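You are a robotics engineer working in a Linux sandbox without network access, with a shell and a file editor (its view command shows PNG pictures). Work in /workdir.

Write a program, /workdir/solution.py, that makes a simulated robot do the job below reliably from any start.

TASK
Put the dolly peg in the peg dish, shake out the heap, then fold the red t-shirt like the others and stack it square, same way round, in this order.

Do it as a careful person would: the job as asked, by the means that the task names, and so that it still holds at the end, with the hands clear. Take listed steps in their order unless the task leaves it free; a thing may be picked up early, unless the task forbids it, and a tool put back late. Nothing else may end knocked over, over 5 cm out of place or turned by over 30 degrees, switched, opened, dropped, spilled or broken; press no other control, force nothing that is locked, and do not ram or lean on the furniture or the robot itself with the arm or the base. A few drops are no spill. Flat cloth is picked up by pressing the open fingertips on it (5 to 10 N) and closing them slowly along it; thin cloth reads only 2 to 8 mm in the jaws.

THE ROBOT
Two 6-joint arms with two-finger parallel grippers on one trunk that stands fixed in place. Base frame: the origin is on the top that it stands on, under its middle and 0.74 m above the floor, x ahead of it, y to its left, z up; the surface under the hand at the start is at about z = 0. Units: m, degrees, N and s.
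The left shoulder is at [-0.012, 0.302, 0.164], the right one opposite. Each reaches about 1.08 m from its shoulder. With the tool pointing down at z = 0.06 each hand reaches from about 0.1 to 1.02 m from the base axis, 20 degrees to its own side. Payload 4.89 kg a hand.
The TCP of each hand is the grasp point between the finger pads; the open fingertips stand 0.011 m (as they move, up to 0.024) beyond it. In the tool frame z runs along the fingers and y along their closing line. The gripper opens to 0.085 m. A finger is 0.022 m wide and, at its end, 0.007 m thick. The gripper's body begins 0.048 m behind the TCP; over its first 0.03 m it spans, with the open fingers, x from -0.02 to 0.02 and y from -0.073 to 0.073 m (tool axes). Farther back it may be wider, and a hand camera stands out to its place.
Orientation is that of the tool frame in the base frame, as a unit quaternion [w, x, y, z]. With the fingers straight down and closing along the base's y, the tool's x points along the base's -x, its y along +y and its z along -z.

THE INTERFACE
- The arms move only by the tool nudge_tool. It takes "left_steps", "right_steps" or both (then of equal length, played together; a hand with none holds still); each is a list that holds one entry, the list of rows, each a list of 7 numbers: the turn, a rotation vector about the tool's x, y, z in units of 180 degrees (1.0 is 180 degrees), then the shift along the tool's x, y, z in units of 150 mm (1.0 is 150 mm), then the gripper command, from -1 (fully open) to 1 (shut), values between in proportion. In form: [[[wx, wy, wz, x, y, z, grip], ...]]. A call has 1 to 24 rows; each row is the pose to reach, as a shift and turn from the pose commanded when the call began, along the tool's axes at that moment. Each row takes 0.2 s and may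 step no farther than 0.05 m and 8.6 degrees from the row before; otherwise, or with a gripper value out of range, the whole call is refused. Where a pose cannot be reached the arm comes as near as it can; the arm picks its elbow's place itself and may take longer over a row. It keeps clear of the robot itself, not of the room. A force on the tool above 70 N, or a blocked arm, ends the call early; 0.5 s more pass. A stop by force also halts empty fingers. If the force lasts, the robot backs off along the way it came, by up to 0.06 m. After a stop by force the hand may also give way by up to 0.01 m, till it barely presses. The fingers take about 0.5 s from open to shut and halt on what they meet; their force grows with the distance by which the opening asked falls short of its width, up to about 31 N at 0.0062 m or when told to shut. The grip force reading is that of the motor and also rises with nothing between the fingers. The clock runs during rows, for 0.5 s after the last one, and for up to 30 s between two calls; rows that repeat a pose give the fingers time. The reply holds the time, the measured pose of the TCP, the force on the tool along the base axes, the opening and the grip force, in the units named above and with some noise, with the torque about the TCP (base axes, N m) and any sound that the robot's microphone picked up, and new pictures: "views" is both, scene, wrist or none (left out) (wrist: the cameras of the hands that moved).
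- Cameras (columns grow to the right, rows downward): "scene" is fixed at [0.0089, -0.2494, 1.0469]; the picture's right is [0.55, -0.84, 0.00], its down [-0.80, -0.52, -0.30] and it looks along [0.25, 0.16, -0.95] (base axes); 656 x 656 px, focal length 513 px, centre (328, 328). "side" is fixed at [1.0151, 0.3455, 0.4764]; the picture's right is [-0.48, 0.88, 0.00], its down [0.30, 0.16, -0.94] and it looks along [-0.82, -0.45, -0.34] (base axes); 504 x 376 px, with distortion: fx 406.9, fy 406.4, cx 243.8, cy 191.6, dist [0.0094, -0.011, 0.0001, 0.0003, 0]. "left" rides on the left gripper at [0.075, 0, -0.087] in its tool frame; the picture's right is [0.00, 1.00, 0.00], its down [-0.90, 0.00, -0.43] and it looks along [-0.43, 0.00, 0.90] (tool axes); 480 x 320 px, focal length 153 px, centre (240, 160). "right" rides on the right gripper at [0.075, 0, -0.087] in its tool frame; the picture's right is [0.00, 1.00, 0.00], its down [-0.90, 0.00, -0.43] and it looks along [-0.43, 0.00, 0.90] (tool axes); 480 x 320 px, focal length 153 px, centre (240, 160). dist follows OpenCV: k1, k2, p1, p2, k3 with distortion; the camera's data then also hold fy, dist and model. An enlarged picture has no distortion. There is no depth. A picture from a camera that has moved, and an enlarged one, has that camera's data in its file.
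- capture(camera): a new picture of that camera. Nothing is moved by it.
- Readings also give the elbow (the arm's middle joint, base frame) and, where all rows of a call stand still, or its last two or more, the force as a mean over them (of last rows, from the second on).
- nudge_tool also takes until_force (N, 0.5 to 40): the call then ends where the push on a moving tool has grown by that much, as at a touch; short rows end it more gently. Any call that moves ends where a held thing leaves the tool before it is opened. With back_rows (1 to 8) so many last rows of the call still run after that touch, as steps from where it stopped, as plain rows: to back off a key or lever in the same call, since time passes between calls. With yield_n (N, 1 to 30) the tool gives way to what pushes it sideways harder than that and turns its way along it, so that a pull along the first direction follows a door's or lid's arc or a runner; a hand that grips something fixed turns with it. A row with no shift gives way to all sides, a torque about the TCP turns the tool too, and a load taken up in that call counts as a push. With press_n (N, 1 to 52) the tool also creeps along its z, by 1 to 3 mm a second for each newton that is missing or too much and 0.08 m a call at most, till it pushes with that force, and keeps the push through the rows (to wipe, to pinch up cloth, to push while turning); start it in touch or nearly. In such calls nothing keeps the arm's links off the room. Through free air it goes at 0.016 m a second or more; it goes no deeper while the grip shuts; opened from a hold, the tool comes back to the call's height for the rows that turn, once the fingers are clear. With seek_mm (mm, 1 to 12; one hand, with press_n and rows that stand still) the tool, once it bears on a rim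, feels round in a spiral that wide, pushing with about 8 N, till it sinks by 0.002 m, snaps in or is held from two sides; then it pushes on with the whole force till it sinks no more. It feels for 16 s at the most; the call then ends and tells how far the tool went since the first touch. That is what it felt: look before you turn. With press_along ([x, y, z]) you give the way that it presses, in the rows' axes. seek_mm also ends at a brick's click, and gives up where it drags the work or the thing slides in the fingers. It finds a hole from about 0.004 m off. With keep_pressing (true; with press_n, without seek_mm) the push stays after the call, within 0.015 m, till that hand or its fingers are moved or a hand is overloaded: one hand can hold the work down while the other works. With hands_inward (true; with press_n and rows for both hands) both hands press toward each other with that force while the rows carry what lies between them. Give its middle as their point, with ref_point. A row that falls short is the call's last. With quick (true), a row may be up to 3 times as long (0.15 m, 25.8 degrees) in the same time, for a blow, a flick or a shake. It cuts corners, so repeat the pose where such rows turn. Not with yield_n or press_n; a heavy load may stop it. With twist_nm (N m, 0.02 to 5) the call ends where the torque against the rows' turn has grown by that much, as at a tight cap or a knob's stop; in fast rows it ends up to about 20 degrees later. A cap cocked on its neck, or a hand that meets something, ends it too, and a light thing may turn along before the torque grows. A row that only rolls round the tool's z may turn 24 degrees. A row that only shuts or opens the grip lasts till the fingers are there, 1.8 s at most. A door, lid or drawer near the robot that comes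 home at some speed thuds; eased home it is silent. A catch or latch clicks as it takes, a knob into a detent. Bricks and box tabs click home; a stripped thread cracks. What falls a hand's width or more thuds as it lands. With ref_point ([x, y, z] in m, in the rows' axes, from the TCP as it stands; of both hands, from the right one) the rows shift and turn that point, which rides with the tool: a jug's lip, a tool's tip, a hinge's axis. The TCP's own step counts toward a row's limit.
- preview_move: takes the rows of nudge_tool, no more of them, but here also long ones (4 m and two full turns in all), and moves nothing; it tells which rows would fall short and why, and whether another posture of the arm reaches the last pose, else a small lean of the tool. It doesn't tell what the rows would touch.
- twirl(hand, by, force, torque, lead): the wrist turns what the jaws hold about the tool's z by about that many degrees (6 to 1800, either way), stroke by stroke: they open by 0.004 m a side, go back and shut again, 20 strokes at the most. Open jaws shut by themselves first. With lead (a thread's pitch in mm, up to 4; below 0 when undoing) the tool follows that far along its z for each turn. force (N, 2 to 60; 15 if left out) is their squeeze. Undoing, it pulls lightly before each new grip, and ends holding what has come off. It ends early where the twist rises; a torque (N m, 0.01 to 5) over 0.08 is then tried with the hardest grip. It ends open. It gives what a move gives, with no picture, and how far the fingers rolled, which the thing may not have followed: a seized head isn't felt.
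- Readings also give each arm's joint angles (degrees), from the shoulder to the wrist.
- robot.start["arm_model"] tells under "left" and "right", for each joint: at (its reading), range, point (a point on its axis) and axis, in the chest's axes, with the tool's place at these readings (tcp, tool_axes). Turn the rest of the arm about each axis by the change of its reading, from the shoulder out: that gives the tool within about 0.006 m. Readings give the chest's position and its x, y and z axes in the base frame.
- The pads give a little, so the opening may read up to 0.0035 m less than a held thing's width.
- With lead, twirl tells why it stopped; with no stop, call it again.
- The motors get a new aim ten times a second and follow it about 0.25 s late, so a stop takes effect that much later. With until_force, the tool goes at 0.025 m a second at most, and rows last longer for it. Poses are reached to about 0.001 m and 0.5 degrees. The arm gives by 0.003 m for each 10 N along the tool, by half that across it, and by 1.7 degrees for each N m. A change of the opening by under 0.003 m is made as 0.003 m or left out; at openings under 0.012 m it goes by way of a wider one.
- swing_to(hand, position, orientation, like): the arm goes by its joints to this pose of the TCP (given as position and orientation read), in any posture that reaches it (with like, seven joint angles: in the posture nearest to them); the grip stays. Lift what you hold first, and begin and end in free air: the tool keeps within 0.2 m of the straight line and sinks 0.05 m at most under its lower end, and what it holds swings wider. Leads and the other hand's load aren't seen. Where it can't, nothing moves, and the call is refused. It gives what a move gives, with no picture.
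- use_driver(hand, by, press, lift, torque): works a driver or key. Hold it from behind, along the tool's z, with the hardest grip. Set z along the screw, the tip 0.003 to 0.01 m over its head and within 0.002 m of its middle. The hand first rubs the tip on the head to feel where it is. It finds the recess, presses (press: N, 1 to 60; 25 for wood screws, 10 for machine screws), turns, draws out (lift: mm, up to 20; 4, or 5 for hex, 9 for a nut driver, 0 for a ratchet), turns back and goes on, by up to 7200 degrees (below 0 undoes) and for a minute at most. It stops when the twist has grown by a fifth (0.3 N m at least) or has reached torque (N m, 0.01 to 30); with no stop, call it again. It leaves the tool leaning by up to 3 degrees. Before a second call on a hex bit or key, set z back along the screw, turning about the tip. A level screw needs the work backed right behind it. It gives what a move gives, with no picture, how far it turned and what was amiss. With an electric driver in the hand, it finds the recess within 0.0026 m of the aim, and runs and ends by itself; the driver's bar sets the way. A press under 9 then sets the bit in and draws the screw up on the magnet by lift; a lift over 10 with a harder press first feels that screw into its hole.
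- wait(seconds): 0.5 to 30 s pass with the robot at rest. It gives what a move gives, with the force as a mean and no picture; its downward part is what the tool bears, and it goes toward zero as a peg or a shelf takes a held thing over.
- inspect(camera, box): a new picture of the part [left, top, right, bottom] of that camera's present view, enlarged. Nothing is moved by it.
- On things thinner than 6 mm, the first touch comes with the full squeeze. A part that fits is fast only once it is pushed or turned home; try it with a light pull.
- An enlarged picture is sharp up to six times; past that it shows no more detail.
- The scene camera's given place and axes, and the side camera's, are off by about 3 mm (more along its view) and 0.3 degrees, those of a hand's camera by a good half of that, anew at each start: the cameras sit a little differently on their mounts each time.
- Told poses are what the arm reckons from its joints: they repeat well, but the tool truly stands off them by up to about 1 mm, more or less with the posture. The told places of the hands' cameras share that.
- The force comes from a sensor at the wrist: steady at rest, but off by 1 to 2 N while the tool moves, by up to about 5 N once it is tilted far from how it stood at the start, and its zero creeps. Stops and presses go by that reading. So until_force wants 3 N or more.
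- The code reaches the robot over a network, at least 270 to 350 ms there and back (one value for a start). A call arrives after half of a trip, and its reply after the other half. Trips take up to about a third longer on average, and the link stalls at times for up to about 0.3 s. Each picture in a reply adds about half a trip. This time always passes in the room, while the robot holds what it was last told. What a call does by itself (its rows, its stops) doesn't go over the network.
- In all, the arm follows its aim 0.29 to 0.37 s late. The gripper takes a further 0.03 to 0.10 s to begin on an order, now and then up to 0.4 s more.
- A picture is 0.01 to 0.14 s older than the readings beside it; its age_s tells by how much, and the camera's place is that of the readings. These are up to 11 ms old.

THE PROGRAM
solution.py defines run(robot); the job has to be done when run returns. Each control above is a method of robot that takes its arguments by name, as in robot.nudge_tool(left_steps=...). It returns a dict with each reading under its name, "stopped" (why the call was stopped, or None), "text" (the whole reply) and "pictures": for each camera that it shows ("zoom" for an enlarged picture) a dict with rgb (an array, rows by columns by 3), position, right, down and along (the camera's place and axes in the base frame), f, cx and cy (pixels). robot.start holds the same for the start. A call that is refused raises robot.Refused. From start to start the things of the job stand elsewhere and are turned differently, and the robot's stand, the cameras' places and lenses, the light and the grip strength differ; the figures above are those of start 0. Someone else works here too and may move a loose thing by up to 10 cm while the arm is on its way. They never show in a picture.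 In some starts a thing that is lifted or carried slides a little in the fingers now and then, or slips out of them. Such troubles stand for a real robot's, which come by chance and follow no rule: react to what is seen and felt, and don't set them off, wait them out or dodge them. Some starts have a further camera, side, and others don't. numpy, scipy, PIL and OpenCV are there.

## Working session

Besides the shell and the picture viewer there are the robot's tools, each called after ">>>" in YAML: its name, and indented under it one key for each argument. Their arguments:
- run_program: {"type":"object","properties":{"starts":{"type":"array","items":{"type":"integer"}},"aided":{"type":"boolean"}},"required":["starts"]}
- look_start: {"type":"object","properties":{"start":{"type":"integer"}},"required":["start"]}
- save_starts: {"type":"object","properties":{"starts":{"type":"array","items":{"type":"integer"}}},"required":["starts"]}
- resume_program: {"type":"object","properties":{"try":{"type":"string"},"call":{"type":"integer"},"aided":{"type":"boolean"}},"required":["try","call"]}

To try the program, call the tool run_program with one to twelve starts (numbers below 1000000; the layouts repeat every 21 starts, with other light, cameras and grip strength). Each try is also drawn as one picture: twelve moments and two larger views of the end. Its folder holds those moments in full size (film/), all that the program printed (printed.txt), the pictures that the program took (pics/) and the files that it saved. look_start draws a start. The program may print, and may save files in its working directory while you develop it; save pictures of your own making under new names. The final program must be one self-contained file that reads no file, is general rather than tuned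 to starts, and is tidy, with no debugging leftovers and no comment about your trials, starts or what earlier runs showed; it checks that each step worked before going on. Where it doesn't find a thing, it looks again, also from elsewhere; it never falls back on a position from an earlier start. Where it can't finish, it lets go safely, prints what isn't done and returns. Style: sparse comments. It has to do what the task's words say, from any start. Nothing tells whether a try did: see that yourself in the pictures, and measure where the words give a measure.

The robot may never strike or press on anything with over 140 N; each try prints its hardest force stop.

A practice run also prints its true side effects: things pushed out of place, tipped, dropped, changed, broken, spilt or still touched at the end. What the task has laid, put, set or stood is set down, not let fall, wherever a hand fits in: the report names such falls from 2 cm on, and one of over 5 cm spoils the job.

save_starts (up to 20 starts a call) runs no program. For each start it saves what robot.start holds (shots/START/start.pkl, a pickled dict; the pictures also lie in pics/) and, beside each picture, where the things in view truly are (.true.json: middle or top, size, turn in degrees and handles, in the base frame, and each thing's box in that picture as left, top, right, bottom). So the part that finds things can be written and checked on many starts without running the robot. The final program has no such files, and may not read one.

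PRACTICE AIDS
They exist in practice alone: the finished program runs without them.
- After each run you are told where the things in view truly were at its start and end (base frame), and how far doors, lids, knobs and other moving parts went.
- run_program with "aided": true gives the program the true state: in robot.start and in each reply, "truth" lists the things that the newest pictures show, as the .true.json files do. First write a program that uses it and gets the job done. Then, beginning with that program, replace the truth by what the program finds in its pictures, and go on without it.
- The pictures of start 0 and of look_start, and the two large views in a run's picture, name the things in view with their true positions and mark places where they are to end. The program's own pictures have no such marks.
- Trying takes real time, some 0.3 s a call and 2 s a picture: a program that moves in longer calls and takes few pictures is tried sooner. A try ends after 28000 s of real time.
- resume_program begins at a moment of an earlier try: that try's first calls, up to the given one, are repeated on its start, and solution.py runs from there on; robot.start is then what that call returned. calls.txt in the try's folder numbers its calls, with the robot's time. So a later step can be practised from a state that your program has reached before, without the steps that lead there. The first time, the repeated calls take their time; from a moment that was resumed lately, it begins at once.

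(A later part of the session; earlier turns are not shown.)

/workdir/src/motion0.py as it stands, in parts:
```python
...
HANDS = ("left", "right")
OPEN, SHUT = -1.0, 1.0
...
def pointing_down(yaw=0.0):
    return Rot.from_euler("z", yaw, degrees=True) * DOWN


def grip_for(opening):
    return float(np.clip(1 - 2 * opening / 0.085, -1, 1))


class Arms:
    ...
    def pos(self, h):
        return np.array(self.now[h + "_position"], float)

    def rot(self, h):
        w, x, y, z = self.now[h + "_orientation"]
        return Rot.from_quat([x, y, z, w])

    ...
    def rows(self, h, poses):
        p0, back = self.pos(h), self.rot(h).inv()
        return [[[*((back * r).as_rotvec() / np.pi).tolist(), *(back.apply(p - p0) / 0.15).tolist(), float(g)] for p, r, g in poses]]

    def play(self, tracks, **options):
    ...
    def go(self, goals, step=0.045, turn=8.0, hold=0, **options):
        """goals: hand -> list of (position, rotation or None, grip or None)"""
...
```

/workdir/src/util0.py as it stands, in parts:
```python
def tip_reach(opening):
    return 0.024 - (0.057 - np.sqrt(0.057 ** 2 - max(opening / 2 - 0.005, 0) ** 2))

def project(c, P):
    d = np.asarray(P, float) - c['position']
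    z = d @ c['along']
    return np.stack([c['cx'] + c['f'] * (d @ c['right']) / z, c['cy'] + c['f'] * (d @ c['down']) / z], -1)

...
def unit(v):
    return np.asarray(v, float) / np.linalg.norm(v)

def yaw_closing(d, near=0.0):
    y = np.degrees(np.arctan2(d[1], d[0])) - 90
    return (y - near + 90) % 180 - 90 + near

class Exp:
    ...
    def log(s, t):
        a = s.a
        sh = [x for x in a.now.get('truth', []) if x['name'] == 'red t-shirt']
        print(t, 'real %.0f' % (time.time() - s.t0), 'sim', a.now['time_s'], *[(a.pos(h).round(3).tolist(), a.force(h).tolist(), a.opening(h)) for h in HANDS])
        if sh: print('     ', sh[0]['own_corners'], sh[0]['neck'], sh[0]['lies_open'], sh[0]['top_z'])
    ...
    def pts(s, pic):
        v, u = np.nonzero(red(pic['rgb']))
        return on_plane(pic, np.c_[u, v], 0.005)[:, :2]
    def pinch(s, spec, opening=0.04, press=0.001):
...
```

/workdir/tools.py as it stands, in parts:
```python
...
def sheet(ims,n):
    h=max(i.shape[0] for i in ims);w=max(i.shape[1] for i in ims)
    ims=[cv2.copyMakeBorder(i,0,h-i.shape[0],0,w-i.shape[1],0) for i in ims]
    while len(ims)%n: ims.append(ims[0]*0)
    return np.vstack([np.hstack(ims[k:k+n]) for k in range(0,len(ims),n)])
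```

>>> run_program:
  starts: [1,3,6,16]
  aided: true

```text
start 1: the program crashed; ended at 39 s after 14 calls; force stops 0; side effects: child tee is still touched; picture: runs/004_start1/film.png
truly, at the start (base frame, m): dolly peg middle [0.31, -0.331, 0.016], turned -28.0 degrees; peg dish top [0.308, -0.205, 0.012], turned 62.0 degrees; red t-shirt middle [0.359, 0.355, 0.032], its own corners (two of the hem, then the upper outer ends) [[0.377, 0.361, 0.021], [0.358, 0.369, 0.001], [0.331, 0.298, 0.001], [0.349, 0.462, 0.007]], the middle of its top edge [0.297, 0.367, 0.001], 20% lying open; folded yellow t-shirt middle [0.555, -0.202, 0.039], turned 91.0 degrees; folded blue t-shirt middle [0.556, -0.194, 0.018], turned 89.0 degrees; linen board middle [0.556, -0.197, 0.004], turned 90.0 degrees; peg board middle [0.337, -0.208, 0.004], turned 81.0 degrees; peg dish middle [0.308, -0.205, 0.02], turned 62.0 degrees
truly, at the end (base frame, m): dolly peg middle [0.31, -0.331, 0.016], turned -28.0 degrees; peg dish top [0.308, -0.205, 0.012], turned 62.0 degrees; red t-shirt middle [0.438, 0.202, 0.269], its own corners (two of the hem, then the upper outer ends) [[0.51, 0.227, 0.126], [0.496, 0.167, 0.299], [0.472, 0.157, 0.295], [0.48, 0.209, 0.061]], the middle of its top edge [0.356, 0.212, 0.202], 13% lying open
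, 0.0) ([0.4, -0.45, 0.3], [0.4, 0.7, -0.2], 0.0853)
      [[0.377, 0.361, 0.021], [0.358, 0.369, 0.001], [0.331, 0.298, 0.001], [0.349, 0.462, 0.007]] [0.297, 0.367, 0.001] 0.2 0.102
shaken real 31 sim 14.8 ([0.421, 0.15, 0.6], [-0.4, 0.1, 0.1], 0.0) ([0.4, -0.45, 0.3], [-0.1, -0.4, 0.0], 0.0853)
      [[0.377, 0.361, 0.021], [0.358, 0.369, 0.001], [0.331, 0.298, 0.001], [0.349, 0.462, 0.007]] [0.297, 0.367, 0.001] 0.2 0.102
dragged real 38 sim 19.8 ([0.418, 0.55, 0.199], [0.1, -0.3, 0.8], 0.0) ([0.4, -0.15, 0.3], [0.0, 0.3, -0.2], 0.0853)
      [[0.377, 0.361, 0.021], [0.358, 0.369, 0.001], [0.331, 0.298, 0.001], [0.349, 0.462, 0.007]] [0.297, 0.367, 0.001] 0.2 0.102
above real 45 sim 24.1 ([0.418, 0.549, 0.2], [-0.1, -0.7, 0.2], 0.0) ([0.424, 0.278, 0.028], [-0.9, 0.0, 3.4], 0.04)
      [[0.378, 0.361, 0.021], [0.358, 0.369, 0.001], [0.331, 0.298, 0.001], [0.349, 0.462, 0.007]] [0.297, 0.367, 0.002] 0.2 0.102
pinched real 94 sim 31.9 ([0.418, 0.549, 0.2], [0.0, -0.5, 0.3], 0.0) ([0.426, 0.278, 0.029], [1.3, 0.9, 12.7], 0.0039)
      [[0.378, 0.36, 0.02], [0.358, 0.368, 0.001], [0.336, 0.294, 0.001], [0.349, 0.461, 0.007]] [0.298, 0.365, 0.002] 0.19 0.101
up2 real 120 sim 36.3 ([0.442, 0.603, 0.275], [-0.1, -0.8, 0.2], 0.0848) ([0.443, 0.186, 0.474], [0.4, -0.4, -1.4], 0.0036)
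      [[0.514, 0.223, 0.127], [0.503, 0.164, 0.302], [0.479, 0.154, 0.297], [0.485, 0.201, 0.062]] [0.357, 0.195, 0.203] 0.13 0.46
dragged2 real 131 sim 38.5 ([0.445, 0.635, 0.284], [0.1, -0.4, 0.2], 0.0848) ([0.442, 0.189, 0.473], [0.3, -0.1, -0.5], 0.0036)
      [[0.507, 0.233, 0.126], [0.495, 0.169, 0.298], [0.471, 0.16, 0.294], [0.475, 0.217, 0.061]] [0.355, 0.217, 0.203] 0.13 0.459
Traceback (most recent call last):
  File "solution.py", line 164, in run
    tip = P[np.argmax(P[:, 1])]
            ~~~~~~~~~^^^^^^^^^
ValueError: attempt to get argmax of an empty sequence

start 3: the program ran to its end; ended at 68 s after 21 calls; force stops 0; side effects: none; picture: runs/004_start3/film.png
truly, at the start (base frame, m): dolly peg middle [0.396, -0.307, 0.016], turned 104.0 degrees; peg dish top [0.382, -0.175, 0.012], turned 96.0 degrees; red t-shirt middle [0.295, 0.345, 0.032], its own corners (two of the hem, then the upper outer ends) [[0.313, 0.353, 0.021], [0.293, 0.359, 0.001], [0.275, 0.286, 0.001], [0.274, 0.45, 0.007]], the middle of its top edge [0.233, 0.35, 0.001], 19% lying open; folded yellow t-shirt middle [0.602, -0.26, 0.039], turned 90.0 degrees; folded blue t-shirt middle [0.603, -0.25, 0.018], turned 87.0 degrees; linen board middle [0.603, -0.255, 0.004], turned 88.0 degrees; peg dish middle [0.382, -0.175, 0.02], turned 96.0 degrees; peg board middle [0.389, -0.235, 0.004], turned 96.0 degrees
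truly, at the end (base frame, m): dolly peg middle [0.396, -0.307, 0.016], turned 104.0 degrees; peg dish top [0.382, -0.175, 0.012], turned 96.0 degrees; red t-shirt middle [0.349, 0.254, 0.011], its own corners (two of the hem, then the upper outer ends) [[0.482, 0.285, 0.002], [0.301, 0.484, 0.005], [0.401, 0.414, 0.001], [0.295, -0.018, 0.011]], the middle of its top edge [0.42, 0.166, 0.002], 37% lying open; peg board middle [0.389, -0.235, 0.004], turned 96.0 degrees; folded yellow t-shirt middle [0.602, -0.26, 0.039], turned 90.0 degrees; peg dish middle [0.382, -0.175, 0.02], turned 96.0 degrees; folded blue t-shirt middle [0.603, -0.25, 0.018], turned 87.0 degrees; linen board middle [0.603, -0.255, 0.004], turned 88.0 degrees
.317, 0.449, 0.006] 0.23 0.196
above real 102 sim 25.8 ([0.418, 0.551, 0.201], [1.0, -0.7, -0.4], 0.006) ([0.433, 0.355, 0.027], [0.1, -0.4, 0.0], 0.0401)
      [[0.456, 0.407, 0.009], [0.39, 0.514, 0.081], [0.427, 0.5, 0.035], [0.44, 0.343, 0.002]] [0.317, 0.448, 0.006] 0.23 0.196
pinched real 164 sim 38.2 ([0.418, 0.551, 0.201], [0.7, -0.3, -0.3], 0.006) ([0.434, 0.356, 0.026], [0.9, -0.5, 6.9], 0.0041)
      [[0.458, 0.405, 0.008], [0.39, 0.512, 0.083], [0.429, 0.495, 0.038], [0.443, 0.347, 0.004]] [0.318, 0.448, 0.006] 0.22 0.196
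up2 real 185 sim 42.2 ([0.439, 0.598, 0.268], [-0.2, 0.6, -0.5], 0.0852) ([0.444, 0.226, 0.433], [0.0, 0.1, -0.8], 0.0041)
      [[0.367, 0.172, 0.091], [0.424, 0.29, 0.007], [0.364, 0.266, 0.016], [0.452, 0.217, 0.411]] [0.416, 0.273, 0.195] 0.13 0.428
dragged2 real 194 sim 44.4 ([0.442, 0.617, 0.274], [0.6, 0.2, 0.1], 0.0852) ([0.442, 0.226, 0.433], [0.3, 0.0, -0.2], 0.0041)
      [[0.378, 0.215, 0.082], [0.422, 0.291, 0.006], [0.361, 0.265, 0.016], [0.451, 0.218, 0.411]] [0.416, 0.29, 0.197] 0.12 0.428
above real 210 sim 48.2 ([0.436, 0.273, 0.026], [0.5, 0.6, 6.4], 0.0401) ([0.442, 0.226, 0.433], [0.1, 0.2, -0.7], 0.0041)
      [[0.384, 0.185, 0.08], [0.422, 0.285, 0.002], [0.355, 0.249, 0.016], [0.451, 0.218, 0.411]] [0.406, 0.241, 0.181] 0.13 0.425
pinched real 226 sim 51.6 ([0.436, 0.273, 0.027], [0.9, 0.3, 12.5], 0.0041) ([0.442, 0.226, 0.433], [0.0, -0.2, -0.6], 0.0041)
      [[0.379, 0.197, 0.08], [0.43, 0.285, 0.009], [0.372, 0.268, 0.016], [0.451, 0.218, 0.411]] [0.405, 0.243, 0.183] 0.11 0.425
both up real 244 sim 54.7 ([0.42, 0.418, 0.414], [0.8, -0.2, -0.7], 0.0041) ([0.419, -0.019, 0.42], [0.0, 1.3, -0.3], 0.0041)
      [[0.425, 0.246, 0.17], [0.415, 0.43, 0.396], [0.43, 0.429, 0.302], [0.428, -0.028, 0.398]] [0.37, 0.184, 0.261] 0.25 0.412
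STOP stopped in row 2 (left hand): the force on the tool changed by as much as was asked; the commanded pose now lies on the row's line, as far along as the tool got
stretched real 260 sim 57.8 ([0.421, 0.45, 0.416], [0.7, -1.0, -0.2], 0.0041) ([0.419, -0.046, 0.419], [0.0, 1.4, -0.3], 0.0041)
      [[0.451, 0.243, 0.201], [0.415, 0.463, 0.397], [0.419, 0.363, 0.257], [0.428, -0.055, 0.398]] [0.412, 0.137, 0.253] 0.21 0.412
laid real 297 sim 67.3 ([0.501, 0.701, 0.297], [0.6, -0.1, -0.4], 0.0499) ([0.4, -0.449, 0.299], [0.0, 0.0, -0.2], 0.0499)
      [[0.482, 0.285, 0.002], [0.301, 0.484, 0.005], [0.401, 0.414, 0.001], [0.295, -0.018, 0.011]] [0.42, 0.166, 0.002] 0.37 0.041

start 6: the program crashed; ended at 40 s after 14 calls; force stops 0; side effects: child tee is still touched; picture: runs/004_start6/film.png
truly, at the start (base frame, m): dolly peg middle [0.435, -0.353, 0.016], turned 95.0 degrees; peg dish top [0.406, -0.177, 0.012], turned 91.0 degrees; red t-shirt middle [0.394, 0.281, 0.032], its own corners (two of the hem, then the upper outer ends) [[0.413, 0.285, 0.021], [0.394, 0.296, 0.001], [0.36, 0.228, 0.001], [0.396, 0.389, 0.007]], the middle of its top edge [0.334, 0.3, 0.001], 19% lying open; folded yellow t-shirt middle [0.603, -0.161, 0.039], turned 95.0 degrees; folded blue t-shirt middle [0.601, -0.155, 0.018], turned 92.0 degrees; linen board middle [0.604, -0.156, 0.004], turned 93.0 degrees; peg dish middle [0.406, -0.177, 0.02], turned 91.0 degrees; peg board middle [0.407, -0.237, 0.004], turned 91.0 degrees
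truly, at the end (base frame, m): dolly peg middle [0.435, -0.353, 0.016], turned 95.0 degrees; peg dish top [0.406, -0.177, 0.012], turned 91.0 degrees; red t-shirt middle [0.436, 0.208, 0.205], its own corners (two of the hem, then the upper outer ends) [[0.51, 0.252, 0.002], [0.467, 0.17, 0.128], [0.458, 0.167, 0.46], [0.419, 0.189, 0.007]], the middle of its top edge [0.466, 0.129, 0.252], 11% lying open
.3], [0.4, 0.2, -0.2], 0.0851)
      [[0.396, 0.114, 0.517], [0.42, 0.146, 0.395], [0.45, 0.085, 0.223], [0.385, 0.193, 0.311]] [0.363, 0.089, 0.275] 0.11 0.605
shaken real 96 sim 20.8 ([0.423, 0.145, 0.593], [-0.1, 0.6, -1.2], 0.0046) ([0.4, -0.45, 0.3], [0.1, -0.1, 0.4], 0.0851)
      [[0.397, 0.116, 0.518], [0.42, 0.155, 0.396], [0.45, 0.109, 0.221], [0.396, 0.199, 0.312]] [0.363, 0.1, 0.274] 0.1 0.606
dragged real 117 sim 25.6 ([0.419, 0.55, 0.199], [-0.1, -0.3, 0.1], 0.0046) ([0.4, -0.15, 0.301], [0.2, 0.3, -0.1], 0.0851)
      [[0.396, 0.503, 0.129], [0.425, 0.467, 0.007], [0.467, 0.255, 0.006], [0.398, 0.444, 0.001]] [0.368, 0.313, 0.008] 0.27 0.212
above real 134 sim 29.8 ([0.42, 0.55, 0.199], [-0.1, -0.3, -0.1], 0.0046) ([0.456, 0.272, 0.026], [0.3, -0.5, 0.8], 0.0403)
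      [[0.396, 0.503, 0.129], [0.425, 0.468, 0.007], [0.465, 0.255, 0.004], [0.398, 0.444, 0.001]] [0.369, 0.313, 0.008] 0.27 0.212
pinched real 149 sim 33.2 ([0.42, 0.55, 0.199], [0.1, -0.4, -0.1], 0.0046) ([0.457, 0.273, 0.026], [-1.0, -1.2, 5.5], 0.0038)
      [[0.396, 0.503, 0.129], [0.425, 0.468, 0.007], [0.466, 0.254, 0.014], [0.398, 0.444, 0.001]] [0.367, 0.309, 0.002] 0.26 0.212
up2 real 170 sim 37.5 ([0.442, 0.602, 0.275], [-0.1, -0.2, -0.3], 0.0851) ([0.451, 0.183, 0.473], [-0.2, 0.5, -1.2], 0.0038)
      [[0.504, 0.252, 0.002], [0.473, 0.173, 0.128], [0.46, 0.164, 0.46], [0.421, 0.179, 0.008]] [0.483, 0.135, 0.253] 0.11 0.466
dragged2 real 180 sim 39.6 ([0.444, 0.614, 0.278], [-0.1, -0.4, 0.0], 0.0851) ([0.449, 0.186, 0.472], [0.3, 0.2, -0.3], 0.0038)
      [[0.51, 0.252, 0.002], [0.463, 0.168, 0.128], [0.457, 0.167, 0.46], [0.417, 0.19, 0.007]] [0.461, 0.128, 0.252] 0.1 0.466
Traceback (most recent call last):
  File "solution.py", line 164, in run
    tip = P[np.argmax(P[:, 1])]
            ~~~~~~~~~^^^^^^^^^
ValueError: attempt to get argmax of an empty sequence

start 16: the program crashed; ended at 21 s after 7 calls; force stops 0; side effects: child tee is still touched; picture: runs/004_start16/film.png
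truly, at the start (base frame, m): dolly peg middle [0.362, -0.341, 0.016], turned 88.0 degrees; peg dish top [0.381, -0.153, 0.012], turned 92.0 degrees; red t-shirt middle [0.421, 0.321, 0.032], its own corners (two of the hem, then the upper outer ends) [[0.439, 0.33, 0.021], [0.418, 0.335, 0.001], [0.402, 0.261, 0.001], [0.396, 0.426, 0.007]], the middle of its top edge [0.358, 0.324, 0.001], 19% lying open; folded yellow t-shirt middle [0.589, -0.233, 0.039], turned 100.0 degrees; folded blue t-shirt middle [0.587, -0.231, 0.018], turned 97.0 degrees; linen board middle [0.59, -0.228, 0.004], turned 99.0 degrees; peg dish middle [0.381, -0.153, 0.02], turned 92.0 degrees; peg board middle [0.383, -0.213, 0.004], turned 92.0 degrees
truly, at the end (base frame, m): dolly peg middle [0.362, -0.341, 0.016], turned 88.0 degrees; peg dish top [0.381, -0.153, 0.012], turned 92.0 degrees; red t-shirt middle [0.452, 0.51, 0.068], its own corners (two of the hem, then the upper outer ends) [[0.458, 0.522, 0.067], [0.463, 0.457, 0.002], [0.514, 0.357, 0.008], [0.391, 0.527, 0.01]], the middle of its top edge [0.412, 0.459, 0.002], 21% lying open; peg dish middle [0.381, -0.153, 0.02], turned 92.0 degrees; peg board middle [0.383, -0.213, 0.004], turned 92.0 degrees; folded yellow t-shirt middle [0.589, -0.233, 0.039], turned 100.0 degrees; folded blue t-shirt middle [0.587, -0.231, 0.018], turned 97.0 degrees; linen board middle [0.59, -0.228, 0.004], turned 99.0 degrees
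up real 37 sim 11.4 ([0.418, 0.153, 0.601], [0.1, 0.3, -0.9], 0.0043) ([0.4, -0.45, 0.3], [-0.1, 0.2, 0.2], 0.0853)
      [[0.458, 0.144, 0.467], [0.459, 0.183, 0.332], [0.494, 0.121, 0.289], [0.383, 0.137, 0.412]] [0.434, 0.092, 0.388] 0.14 0.603
shaken real 53 sim 14.7 ([0.418, 0.153, 0.601], [-0.3, -0.2, -0.6], 0.0043) ([0.4, -0.45, 0.3], [0.7, 0.4, 0.2], 0.0853)
      [[0.456, 0.147, 0.466], [0.454, 0.185, 0.33], [0.491, 0.131, 0.284], [0.382, 0.134, 0.413]] [0.437, 0.095, 0.385] 0.13 0.604
dragged real 82 sim 19.9 ([0.423, 0.548, 0.198], [0.7, -0.2, -1.0], 0.0043) ([0.4, -0.15, 0.3], [0.1, 0.0, -0.8], 0.0853)
      [[0.458, 0.522, 0.067], [0.463, 0.457, 0.002], [0.514, 0.357, 0.008], [0.388, 0.52, 0.011]] [0.412, 0.459, 0.002] 0.21 0.201
Traceback (most recent call last):
  File "solution.py", line 152, in run
    tip = P[np.argmin(P[:, 1])]
            ~~~~~~~~~^^^^^^^^^
ValueError: attempt to get argmin of an empty sequence
```

```bash
cd /workdir; cat > sh.py <<'E'
import sys,glob,cv2
from tools import *
# sh.py run pattern ncol scale
run,pat=sys.argv[1],sys.argv[2]; n=int(sys.argv[3]); h=int(sys.argv[4])
fs=[]
for r in run.split(','):
    g=[]
    for p in pat.split(','): g+=glob.glob(f'runs/{r}/{p}')
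    fs+=sorted(g)
ims=[]
for f in fs:
    im=cv2.imread(f); s=h/max(im.shape[:2]); im=cv2.resize(im,None,fx=s,fy=s,interpolation=cv2.INTER_AREA)
    cv2.putText(im,f.split('/')[1].split('start')[-1]+':'+f.split('/')[-1][:-4],(3,14),0,.5,(0,255,255),1); ims.append(im)
cv2.imwrite('v/a.jpg',sheet(ims,n),[1,90]); print(len(ims))
E
python3 sh.py 004_start3 'pics/*scene.png,pics/*side.png,pics/*right.png' 6 330; cat runs/004_start3/printed.txt runs/004_start3/calls.txt
```

```text
21
above real 8 sim 6.3 ([0.38, 0.289, 0.026], [-0.7, 1.0, 4.9], 0.0401) ([0.399, -0.45, 0.301], [0.2, 0.4, -0.1], 0.0852)
      [[0.314, 0.353, 0.021], [0.293, 0.359, 0.001], [0.275, 0.286, 0.001], [0.274, 0.45, 0.007]] [0.233, 0.35, 0.002] 0.2 0.101
pinched real 23 sim 9.2 ([0.382, 0.289, 0.027], [-18.6, 0.9, 70.3], 0.006) ([0.399, -0.45, 0.301], [-0.1, 0.6, 0.3], 0.0852)
      [[0.315, 0.353, 0.02], [0.294, 0.357, 0.001], [0.279, 0.284, 0.001], [0.274, 0.451, 0.006]] [0.234, 0.347, 0.002] 0.19 0.095
up real 44 sim 13.0 ([0.421, 0.147, 0.594], [0.3, 0.2, -1.2], 0.006) ([0.399, -0.45, 0.301], [-0.2, -0.4, 0.1], 0.0852)
      [[0.434, 0.16, 0.287], [0.405, 0.13, 0.466], [0.43, 0.154, 0.408], [0.411, 0.18, 0.217]] [0.331, 0.106, 0.349] 0.13 0.589
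shaken real 58 sim 16.2 ([0.421, 0.147, 0.594], [0.5, 0.6, -1.0], 0.006) ([0.399, -0.45, 0.301], [-0.2, 0.3, -0.2], 0.0852)
      [[0.425, 0.165, 0.283], [0.402, 0.132, 0.465], [0.42, 0.159, 0.404], [0.406, 0.199, 0.216]] [0.333, 0.114, 0.347] 0.14 0.589
dragged real 80 sim 21.2 ([0.418, 0.551, 0.201], [0.6, -0.1, -0.1], 0.006) ([0.401, -0.15, 0.3], [0.1, -0.4, 0.0], 0.0852)
      [[0.456, 0.407, 0.01], [0.39, 0.514, 0.081], [0.427, 0.501, 0.035], [0.44, 0.343, 0.003]] [0.317, 0.449, 0.006] 0.23 0.196
above real 102 sim 25.8 ([0.418, 0.551, 0.201], [1.0, -0.7, -0.4], 0.006) ([0.433, 0.355, 0.027], [0.1, -0.4, 0.0], 0.0401)
      [[0.456, 0.407, 0.009], [0.39, 0.514, 0.081], [0.427, 0.5, 0.035], [0.44, 0.343, 0.002]] [0.317, 0.448, 0.006] 0.23 0.196
pinched real 164 sim 38.2 ([0.418, 0.551, 0.201], [0.7, -0.3, -0.3], 0.006) ([0.434, 0.356, 0.026], [0.9, -0.5, 6.9], 0.0041)
      [[0.458, 0.405, 0.008], [0.39, 0.512, 0.083], [0.429, 0.495, 0.038], [0.443, 0.347, 0.004]] [0.318, 0.448, 0.006] 0.22 0.196
up2 real 185 sim 42.2 ([0.439, 0.598, 0.268], [-0.2, 0.6, -0.5], 0.0852) ([0.444, 0.226, 0.433], [0.0, 0.1, -0.8], 0.0041)
      [[0.367, 0.172, 0.091], [0.424, 0.29, 0.007], [0.364, 0.266, 0.016], [0.452, 0.217, 0.411]] [0.416, 0.273, 0.195] 0.13 0.428
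dragged2 real 194 sim 44.4 ([0.442, 0.617, 0.274], [0.6, 0.2, 0.1], 0.0852) ([0.442, 0.226, 0.433], [0.3, 0.0, -0.2], 0.0041)
      [[0.378, 0.215, 0.082], [0.422, 0.291, 0.006], [0.361, 0.265, 0.016], [0.451, 0.218, 0.411]] [0.416, 0.29, 0.197] 0.12 0.428
above real 210 sim 48.2 ([0.436, 0.273, 0.026], [0.5, 0.6, 6.4], 0.0401) ([0.442, 0.226, 0.433], [0.1, 0.2, -0.7], 0.0041)
      [[0.384, 0.185, 0.08], [0.422, 0.285, 0.002], [0.355, 0.249, 0.016], [0.451, 0.218, 0.411]] [0.406, 0.241, 0.181] 0.13 0.425
pinched real 226 sim 51.6 ([0.436, 0.273, 0.027], [0.9, 0.3, 12.5], 0.0041) ([0.442, 0.226, 0.433], [0.0, -0.2, -0.6], 0.0041)
      [[0.379, 0.197, 0.08], [0.43, 0.285, 0.009], [0.372, 0.268, 0.016], [0.451, 0.218, 0.411]] [0.405, 0.243, 0.183] 0.11 0.425
both up real 244 sim 54.7 ([0.42, 0.418, 0.414], [0.8, -0.2, -0.7], 0.0041) ([0.419, -0.019, 0.42], [0.0, 1.3, -0.3], 0.0041)
      [[0.425, 0.246, 0.17], [0.415, 0.43, 0.396], [0.43, 0.429, 0.302], [0.428, -0.028, 0.398]] [0.37, 0.184, 0.261] 0.25 0.412
STOP stopped in row 2 (left hand): the force on the tool changed by as much as was asked; the commanded pose now lies on the row's line, as far along as the tool got
stretched real 260 sim 57.8 ([0.421, 0.45, 0.416], [0.7, -1.0, -0.2], 0.0041) ([0.419, -0.046, 0.419], [0.0, 1.4, -0.3], 0.0041)
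      [[0.451, 0.243, 0.201], [0.415, 0.463, 0.397], [0.419, 0.363, 0.257], [0.428, -0.055, 0.398]] [0.412, 0.137, 0.253] 0.21 0.412
laid real 297 sim 67.3 ([0.501, 0.701, 0.297], [0.6, -0.1, -0.4], 0.0499) ([0.4, -0.449, 0.299], [0.0, 0.0, -0.2], 0.0499)
      [[0.482, 0.285, 0.002], [0.301, 0.484, 0.005], [0.401, 0.414, 0.001], [0.295, -0.018, 0.011]] [0.42, 0.166, 0.002] 0.37 0.041
1 2.6 s nudge_tool
2 6.3 s nudge_tool
3 9.2 s nudge_tool
4 13.0 s nudge_tool
5 13.7 s capture
6 16.2 s nudge_tool
7 16.7 s capture
8 21.2 s nudge_tool
9 25.8 s nudge_tool
10 38.2 s nudge_tool
11 39.7 s nudge_tool
12 42.2 s nudge_tool
13 43.0 s capture
14 44.4 s nudge_tool
15 48.2 s nudge_tool
16 51.6 s nudge_tool
17 54.7 s nudge_tool
18 57.8 s nudge_tool
19 58.6 s capture
20 64.2 s nudge_tool
21 67.3 s nudge_tool
```

View /workdir/v/a.jpg

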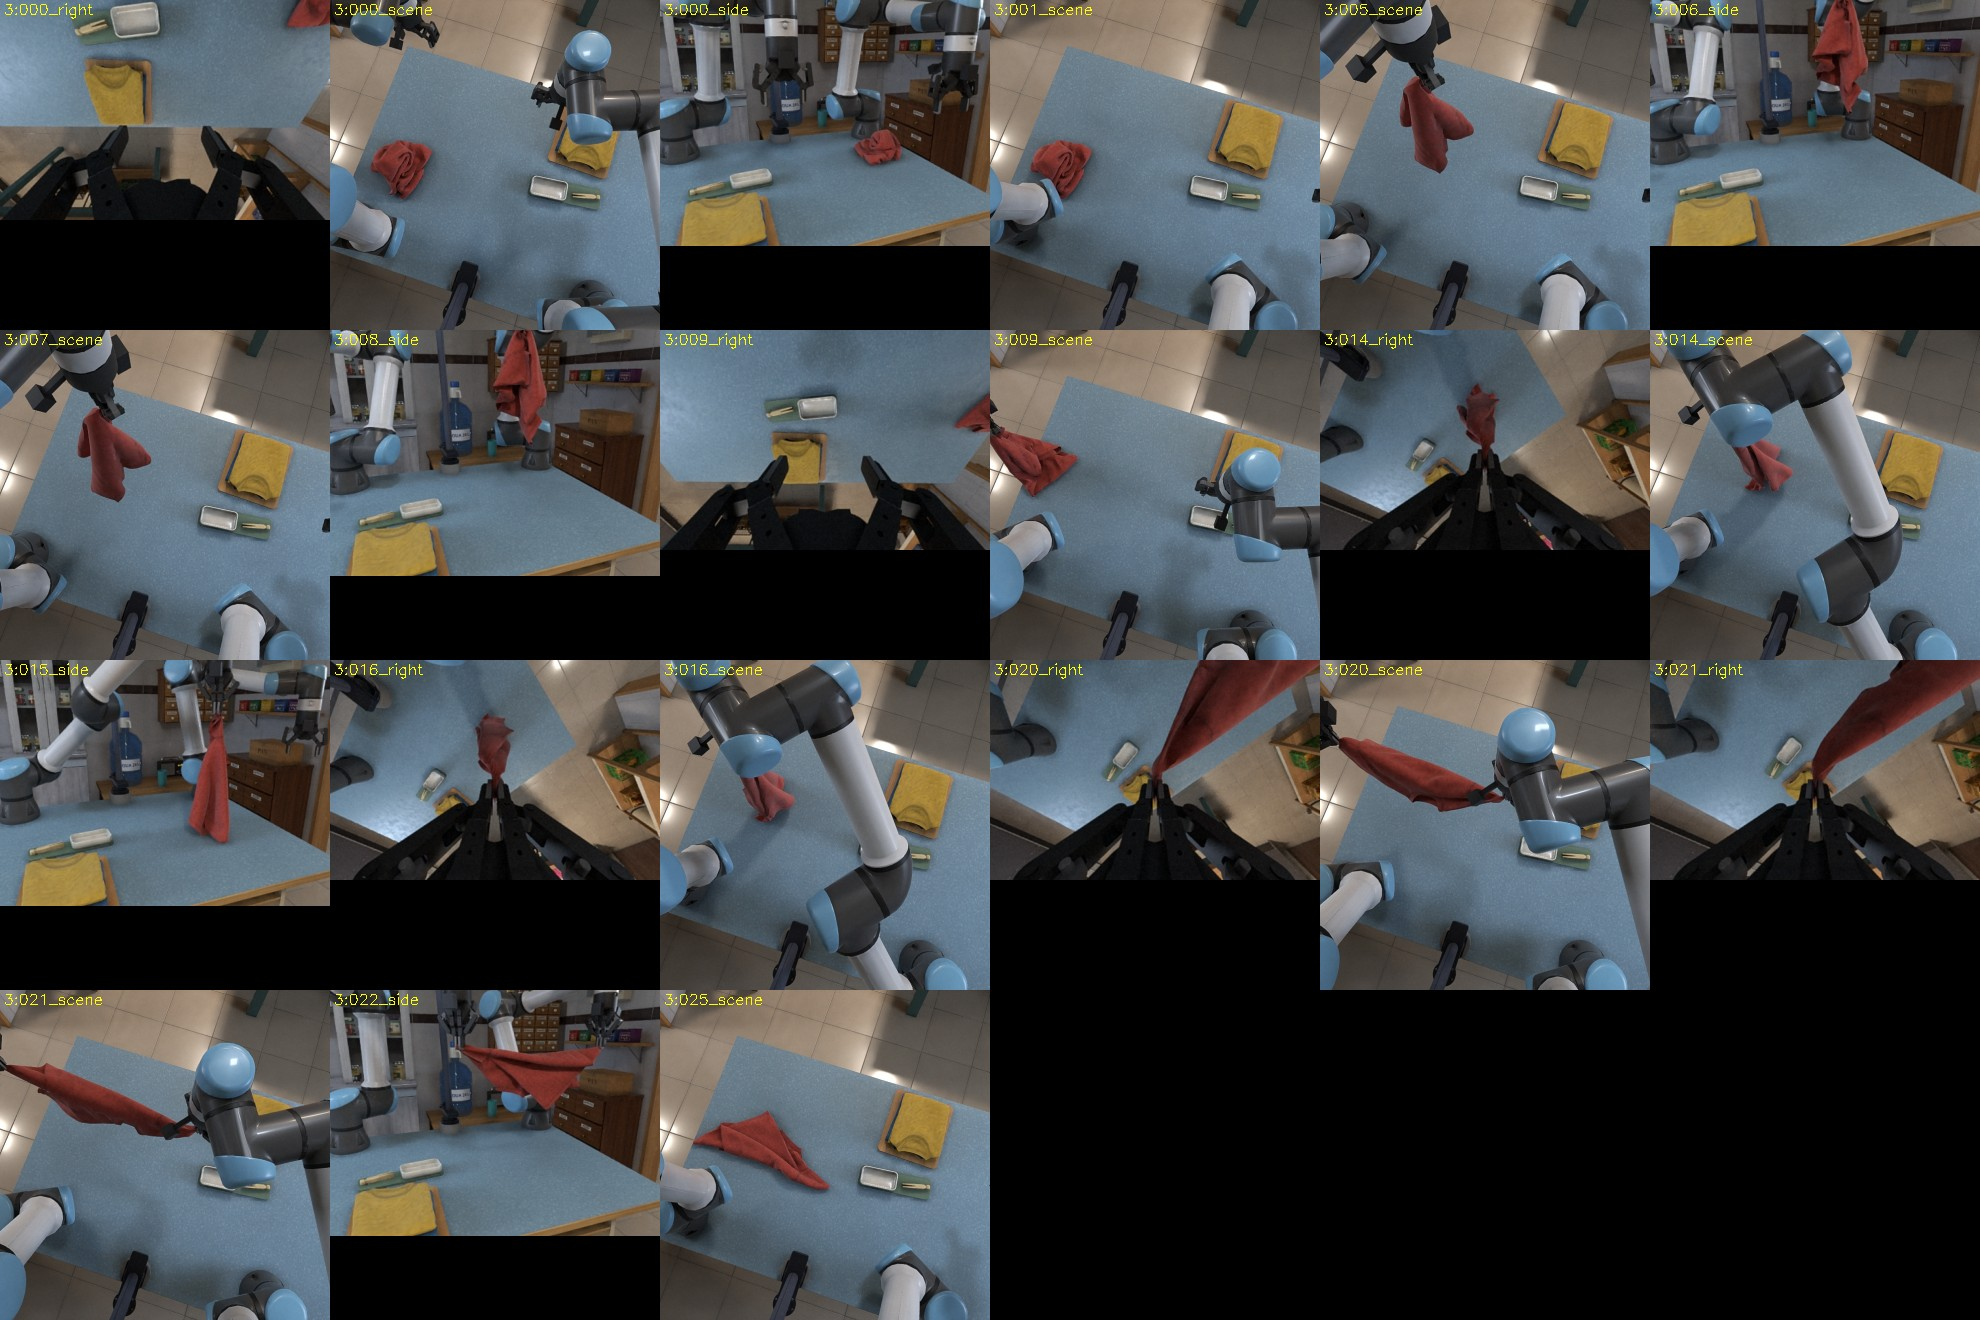

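```bash
cd /workdir; cat > src/e3.py <<'E'

def zoom(robot, pic, pts, pad=20):
    uv = project(pic, pts)
    lo, hi = uv.min(0) - pad, uv.max(0) + pad
    c, h = (lo + hi) / 2, (hi - lo).max() / 2
    box = [int(max(0, c[0] - h)), int(max(0, c[1] - h)), int(min(655, c[0] + h)), int(min(655, c[1] + h))]
    return robot.inspect(camera='scene', box=box)['pictures']['zoom']

def run(robot):
    e = Exp(robot); a = e.a
    a.grip = {h: grip_for(0.05) for h in HANDS}
    pic = robot.start['pictures']['scene']
    P = e.pts(pic); zoom(robot, pic, np.c_[P, P[:, 0] * 0])
    T = e.T()['red t-shirt']
    A, B = [np.array(x[:2]) for x in T['own_corners'][:2]]
    c = np.array(T['centre'][:2])
    dA, dB = unit(A - c), unit(B - c)
    a.go({'left': [([*(B - dB * 0.02), 0.15],)], 'right': [([0.45, 0.1, 0.2],)]})
    e.pinch({'right': (A - dA * 0.02, yaw_closing([-dA[1], dA[0]], 20)), 'left': (B - dB * 0.02, yaw_closing([-dB[1], dB[0]], -20))}, press=-0.001)
    tl = Rot.from_euler('y', -30, degrees=True)
    a.go({'left': [(a.pos('left') + [0, 0, .15],), ([0.45, 0.33, 0.5], tl * a.rot('left'))], 'right': [(a.pos('right') + [0, 0, .15],), ([0.45, 0.11, 0.5], tl * a.rot('right'))]}, views='both')
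    e.log('up')
    robot.capture(camera='side')
    a.go({'left': [([0.45, 0.42, 0.5],)], 'right': [([0.45, 0.02, 0.5],)]}, until_force=3, views='both')
    e.log('stretched')
    robot.capture(camera='side')
    w = np.linalg.norm(a.pos('left') - a.pos('right')) / 2 - 0.005
    a.play({h: [(np.array([0.45 + dx, 0.22 + s * w, 0.5 + dz]), a.rot(h), SHUT) for dx, dz in [(0, -.12), (0, -.12), (0, 0), (0, 0), (0, -.12), (0, -.12), (0, 0), (0, 0)]] for h, s in (('left', 1), ('right', -1))}, quick=True)
    e.log('shaken')
    robot.capture(camera='side')
    a.go({h: [([0.62, 0.22 + s * w, 0.47],), ([0.58, 0.22 + s * w, 0.36],), ([0.2, 0.22 + s * w, 0.035], tl.inv() * a.rot(h)), (None, None, grip_for(0.04)), (None,), ([0.2, 0.22 + s * w, 0.15],)] for h, s in (('left', 1), ('right', -1))})
    pic = a.go({'left': [([0.5, 0.7, 0.3],)], 'right': [([0.4, -0.45, 0.3],)]}, views='scene')['pictures']['scene']
    e.log('laid')
    P = e.pts(pic); zoom(robot, pic, np.c_[P, P[:, 0] * 0])
E
cat src/motion0.py src/util0.py src/e3.py > solution.py
```

```text
(no output)
```

>>> resume_program:
  try: "004_start3"
  call: 21
  aided: true

```text
start 3: the program ran to its end; ended at 98 s after 13 calls; force stops 0; side effects: none; picture: runs/005_start3/film.png
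truly, at the start (base frame, m): dolly peg middle [0.396, -0.307, 0.016], turned 104.0 degrees; peg dish top [0.382, -0.175, 0.012], turned 96.0 degrees; red t-shirt middle [0.295, 0.345, 0.032], its own corners (two of the hem, then the upper outer ends) [[0.313, 0.353, 0.021], [0.293, 0.359, 0.001], [0.275, 0.286, 0.001], [0.274, 0.45, 0.007]], the middle of its top edge [0.233, 0.35, 0.001], 19% lying open; folded yellow t-shirt middle [0.602, -0.26, 0.039], turned 90.0 degrees; folded blue t-shirt middle [0.603, -0.25, 0.018], turned 87.0 degrees; linen board middle [0.603, -0.255, 0.004], turned 88.0 degrees; peg dish middle [0.382, -0.175, 0.02], turned 96.0 degrees; peg board middle [0.389, -0.235, 0.004], turned 96.0 degrees
truly, at the end (base frame, m): dolly peg middle [0.396, -0.307, 0.016], turned 104.0 degrees; peg dish top [0.382, -0.175, 0.012], turned 96.0 degrees; red t-shirt middle [0.515, 0.397, 0.017], its own corners (two of the hem, then the upper outer ends) [[0.521, 0.451, 0.02], [0.275, 0.446, 0.002], [0.619, 0.427, 0.036], [0.505, 0.401, 0.001]], the middle of its top edge [0.675, 0.374, 0.005], 29% lying open; peg board middle [0.389, -0.235, 0.004], turned 96.0 degrees; folded yellow t-shirt middle [0.602, -0.26, 0.039], turned 90.0 degrees; peg dish middle [0.382, -0.175, 0.02], turned 96.0 degrees; folded blue t-shirt middle [0.603, -0.25, 0.018], turned 87.0 degrees; linen board middle [0.603, -0.255, 0.004], turned 88.0 degrees
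above real 9 sim 74.7 ([0.305, 0.464, 0.029], [0.3, 0.3, 0.2], 0.0413) ([0.464, 0.281, 0.028], [-0.1, 0.5, 0.5], 0.0401)
      [[0.48, 0.287, 0.002], [0.301, 0.484, 0.005], [0.401, 0.414, 0.001], [0.295, -0.018, 0.011]] [0.42, 0.166, 0.002] 0.37 0.041
pinched real 15 sim 75.9 ([0.305, 0.463, 0.028], [0.0, 0.4, 0.6], 0.0413) ([0.462, 0.281, 0.025], [-0.1, 0.8, 3.4], 0.0401)
      [[0.48, 0.287, 0.002], [0.301, 0.484, 0.005], [0.401, 0.414, 0.001], [0.295, -0.018, 0.011]] [0.42, 0.166, 0.002] 0.37 0.041
up real 39 sim 79.5 ([0.45, 0.331, 0.5], [0.1, -1.4, -0.1], 0.0024) ([0.45, 0.109, 0.498], [0.1, 0.1, -1.5], 0.0)
      [[0.515, 0.363, 0.222], [0.451, 0.343, 0.461], [0.478, 0.233, 0.179], [0.429, 0.378, 0.009]] [0.479, 0.225, 0.092] 0.12 0.488
stretched real 62 sim 84.9 ([0.449, 0.42, 0.5], [0.1, -1.9, 0.7], 0.0024) ([0.45, 0.02, 0.5], [0.1, 0.3, -1.4], 0.0)
      [[0.457, 0.459, 0.217], [0.45, 0.432, 0.46], [0.542, 0.446, 0.158], [0.368, 0.449, 0.017]] [0.5, 0.4, 0.076] 0.11 0.487
shaken real 75 sim 88.5 ([0.45, 0.415, 0.5], [0.5, -2.1, 0.0], 0.0024) ([0.45, 0.024, 0.5], [0.3, -0.1, -1.5], 0.0)
      [[0.458, 0.447, 0.216], [0.451, 0.427, 0.46], [0.538, 0.435, 0.156], [0.373, 0.434, 0.019]] [0.497, 0.384, 0.077] 0.11 0.487
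laid real 103 sim 96.9 ([0.5, 0.701, 0.3], [0.2, -0.4, -0.6], 0.0403) ([0.402, -0.45, 0.299], [-0.1, 0.4, -0.2], 0.0401)
      [[0.521, 0.451, 0.02], [0.275, 0.446, 0.002], [0.619, 0.427, 0.036], [0.505, 0.401, 0.001]] [0.675, 0.374, 0.005] 0.29 0.049
```

```bash
cd /workdir; ls runs
```

```text
003_start1
004_start1
004_start16
004_start3
004_start6
005_start3
```

```bash
cd /workdir; ls runs/005_start3/pics runs/005_start3/film; python3 sh.py 005_start3 'pics/*zoom.png,film/0[23]*.png' 2 656
```

```text
runs/005_start3/film:
00_0s.png
01_6s.png
02_21s.png
03_38s.png
04_44s.png
05_58s.png
06_64s.png
07_75s.png
08_79s.png
09_85s.png
10_97s.png
11_98s.png

runs/005_start3/pics:
030_scene.json
030_scene.png
031_zoom.json
031_zoom.png
036_left.json
036_left.png
036_right.json
036_right.png
036_scene.json
036_scene.png
037_side.json
037_side.png
038_left.json
038_left.png
038_right.json
038_right.png
038_scene.json
038_scene.png
039_side.json
039_side.png
041_side.json
041_side.png
044_scene.json
044_scene.png
045_zoom.json
045_zoom.png
4
```

View /workdir/v/a.jpg

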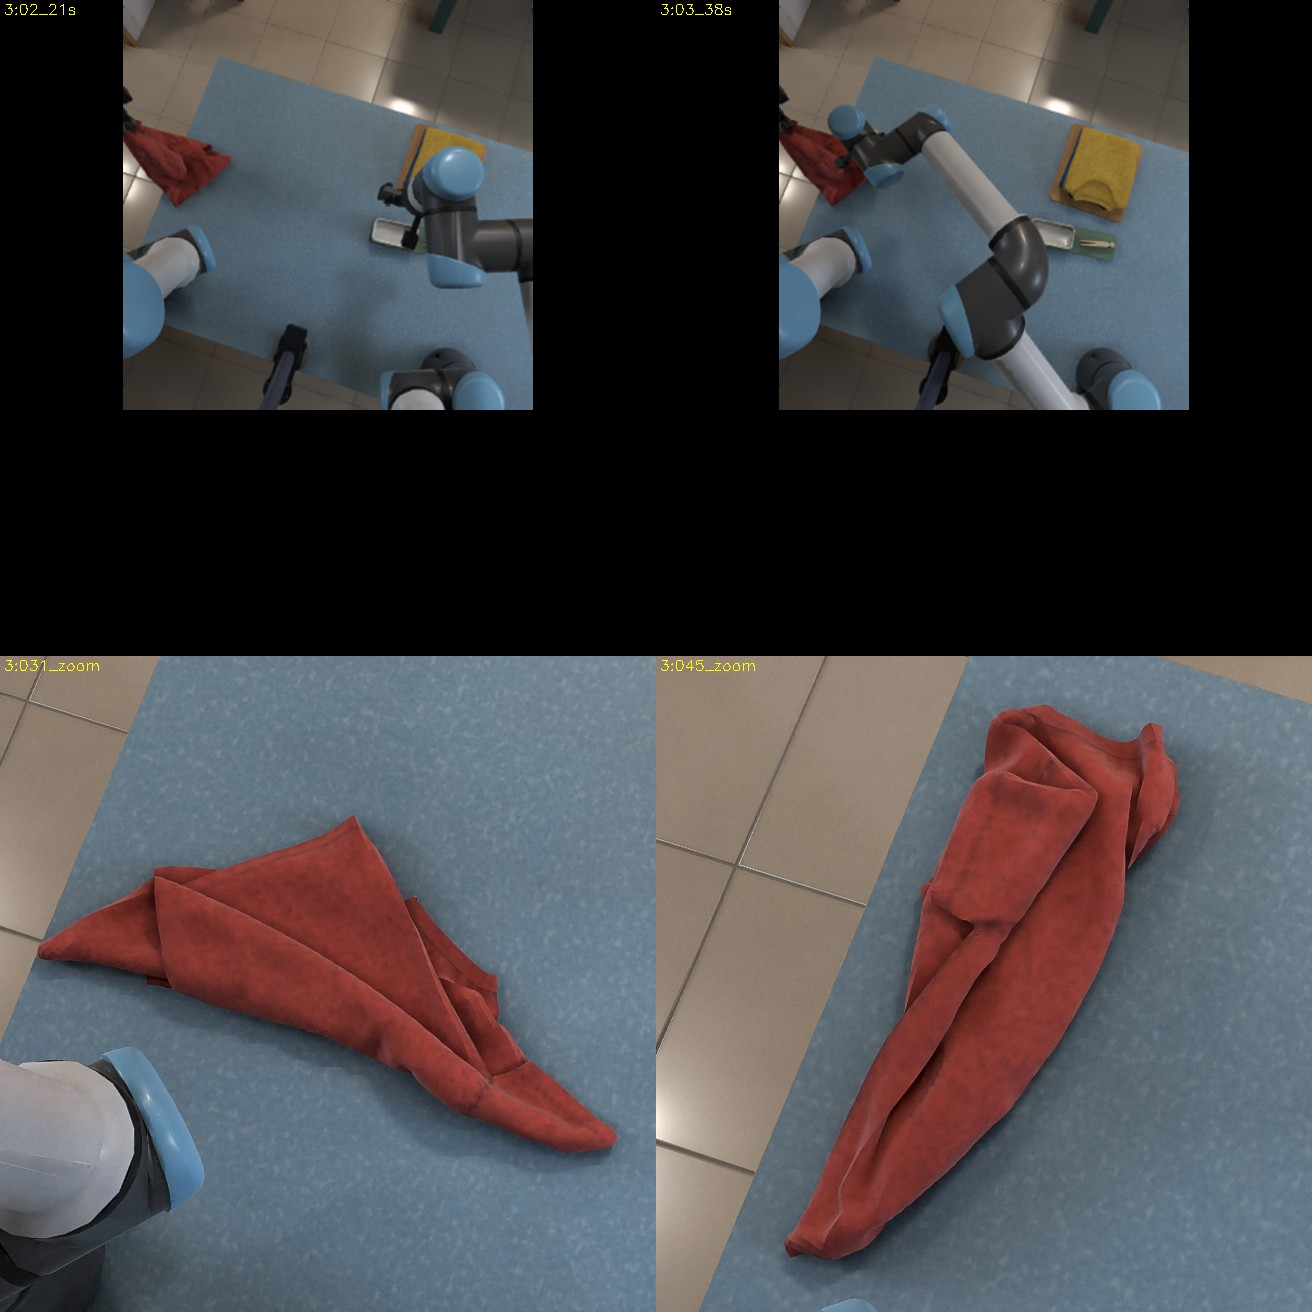

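```bash
cd /workdir; cat > src/e4.py <<'E'

def short(r):
    return [l for l in r['text'].split('\n') if not any(l.startswith(k) for k in ('left_', 'right_', 'chest', 'time_s', 'truth'))]

def run(robot):
    e = Exp(robot); a = e.a
    a.go({'left': [([0.305, 0.464, 0.2],)], 'right': [([0.45, 0.1, 0.2],)]})
    for gap in (0.3, 0.24, 0.2, 0.16, 0.14, 0.12, 0.1):
        for yl, yr in ((0, 0), (90, -90), (-90, 90), (45, -45), (-45, 45)):
            r = robot.preview_move(left_steps=a.rows('left', [(np.array([0.45, 0.15 + gap / 2, 0.2]), pointing_down(yl), grip_for(0.04))]), right_steps=a.rows('right', [(np.array([0.45, 0.15 - gap / 2, 0.2]), pointing_down(yr), grip_for(0.04))]))
            print(gap, yl, yr, short(r), [k for k in r if k not in a.now])
    a.go({'left': [([0.5, 0.6, 0.3],)], 'right': [([0.5, 0.05, 0.1],)]})
    for o in (0.085, 0.06, 0.04, 0.02, 0.0):
        a.go({'right': [([0.5, 0.05, 0.035], None, grip_for(o))]}, hold=3)
        r = a.go({'right': [([0.5, 0.05, 0.0],)]}, step=0.005, until_force=4)
        e.log('touch %.3f %.4f' % (o, tip_reach(o)))
        print(a.pos('right'), short(r))
        a.go({'right': [([0.5, 0.05, 0.035],)]})
    a.go({'right': [([0.5, 0.05, 0.028], None, grip_for(0.04))]}, hold=2)
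    e.log('pre')
    r = a.go({'right': [(None,)]}, hold=4, press_n=7)
    e.log('press'); print(short(r))
    r = a.play({'right': [(a.pos('right'), a.rot('right'), grip_for(o)) for o in (0.04, 0.03, 0.02, 0.01, 0, 0)]}, press_n=7)
    e.log('shut'); print(short(r))
    a.go({'right': [([0.5, 0.05, 0.1], None, grip_for(0.04))]}, hold=2)
    a.go({'right': [([0.5, 0.05, 0.028], None, grip_for(0.04))]}, hold=2)
    e.log('pre')
    r = a.play({'right': [(a.pos('right'), a.rot('right'), grip_for(o)) for o in (0.04,) * 4 + (0.03, 0.02, 0.01, 0, 0)]}, press_n=7)
    e.log('press+shut'); print(short(r))
    r = a.go({'right': [([0.5, 0.05, 0.2],), ([0.44, 0.3, 0.5],)]}); print(short(r), [k for k in r if k not in robot.start]); e.log('far')
    a.go({'right': [([0.45, 0.1, 0.2],)]})
    for k in range(12):
        g = np.random.default_rng(k)
        a.go({h: [([g.uniform(.3, .6), s * g.uniform(.15, .5), g.uniform(.25, .45)], Rot.from_rotvec(g.normal(0, .4, 3) * [1, 1, 0]) * pointing_down(g.uniform(-90, 90)))] for h, s in (('left', 1), ('right', -1))})
        for h in HANDS: print('FK', h, a.now[h + '_position'], a.now[h + '_orientation'], a.now[h + '_joint angles'], a.now[h + '_elbow'], a.now[h + '_wrist_force'])
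E
cat src/motion0.py src/util0.py src/e4.py > solution.py
```

```text
(no output)
```

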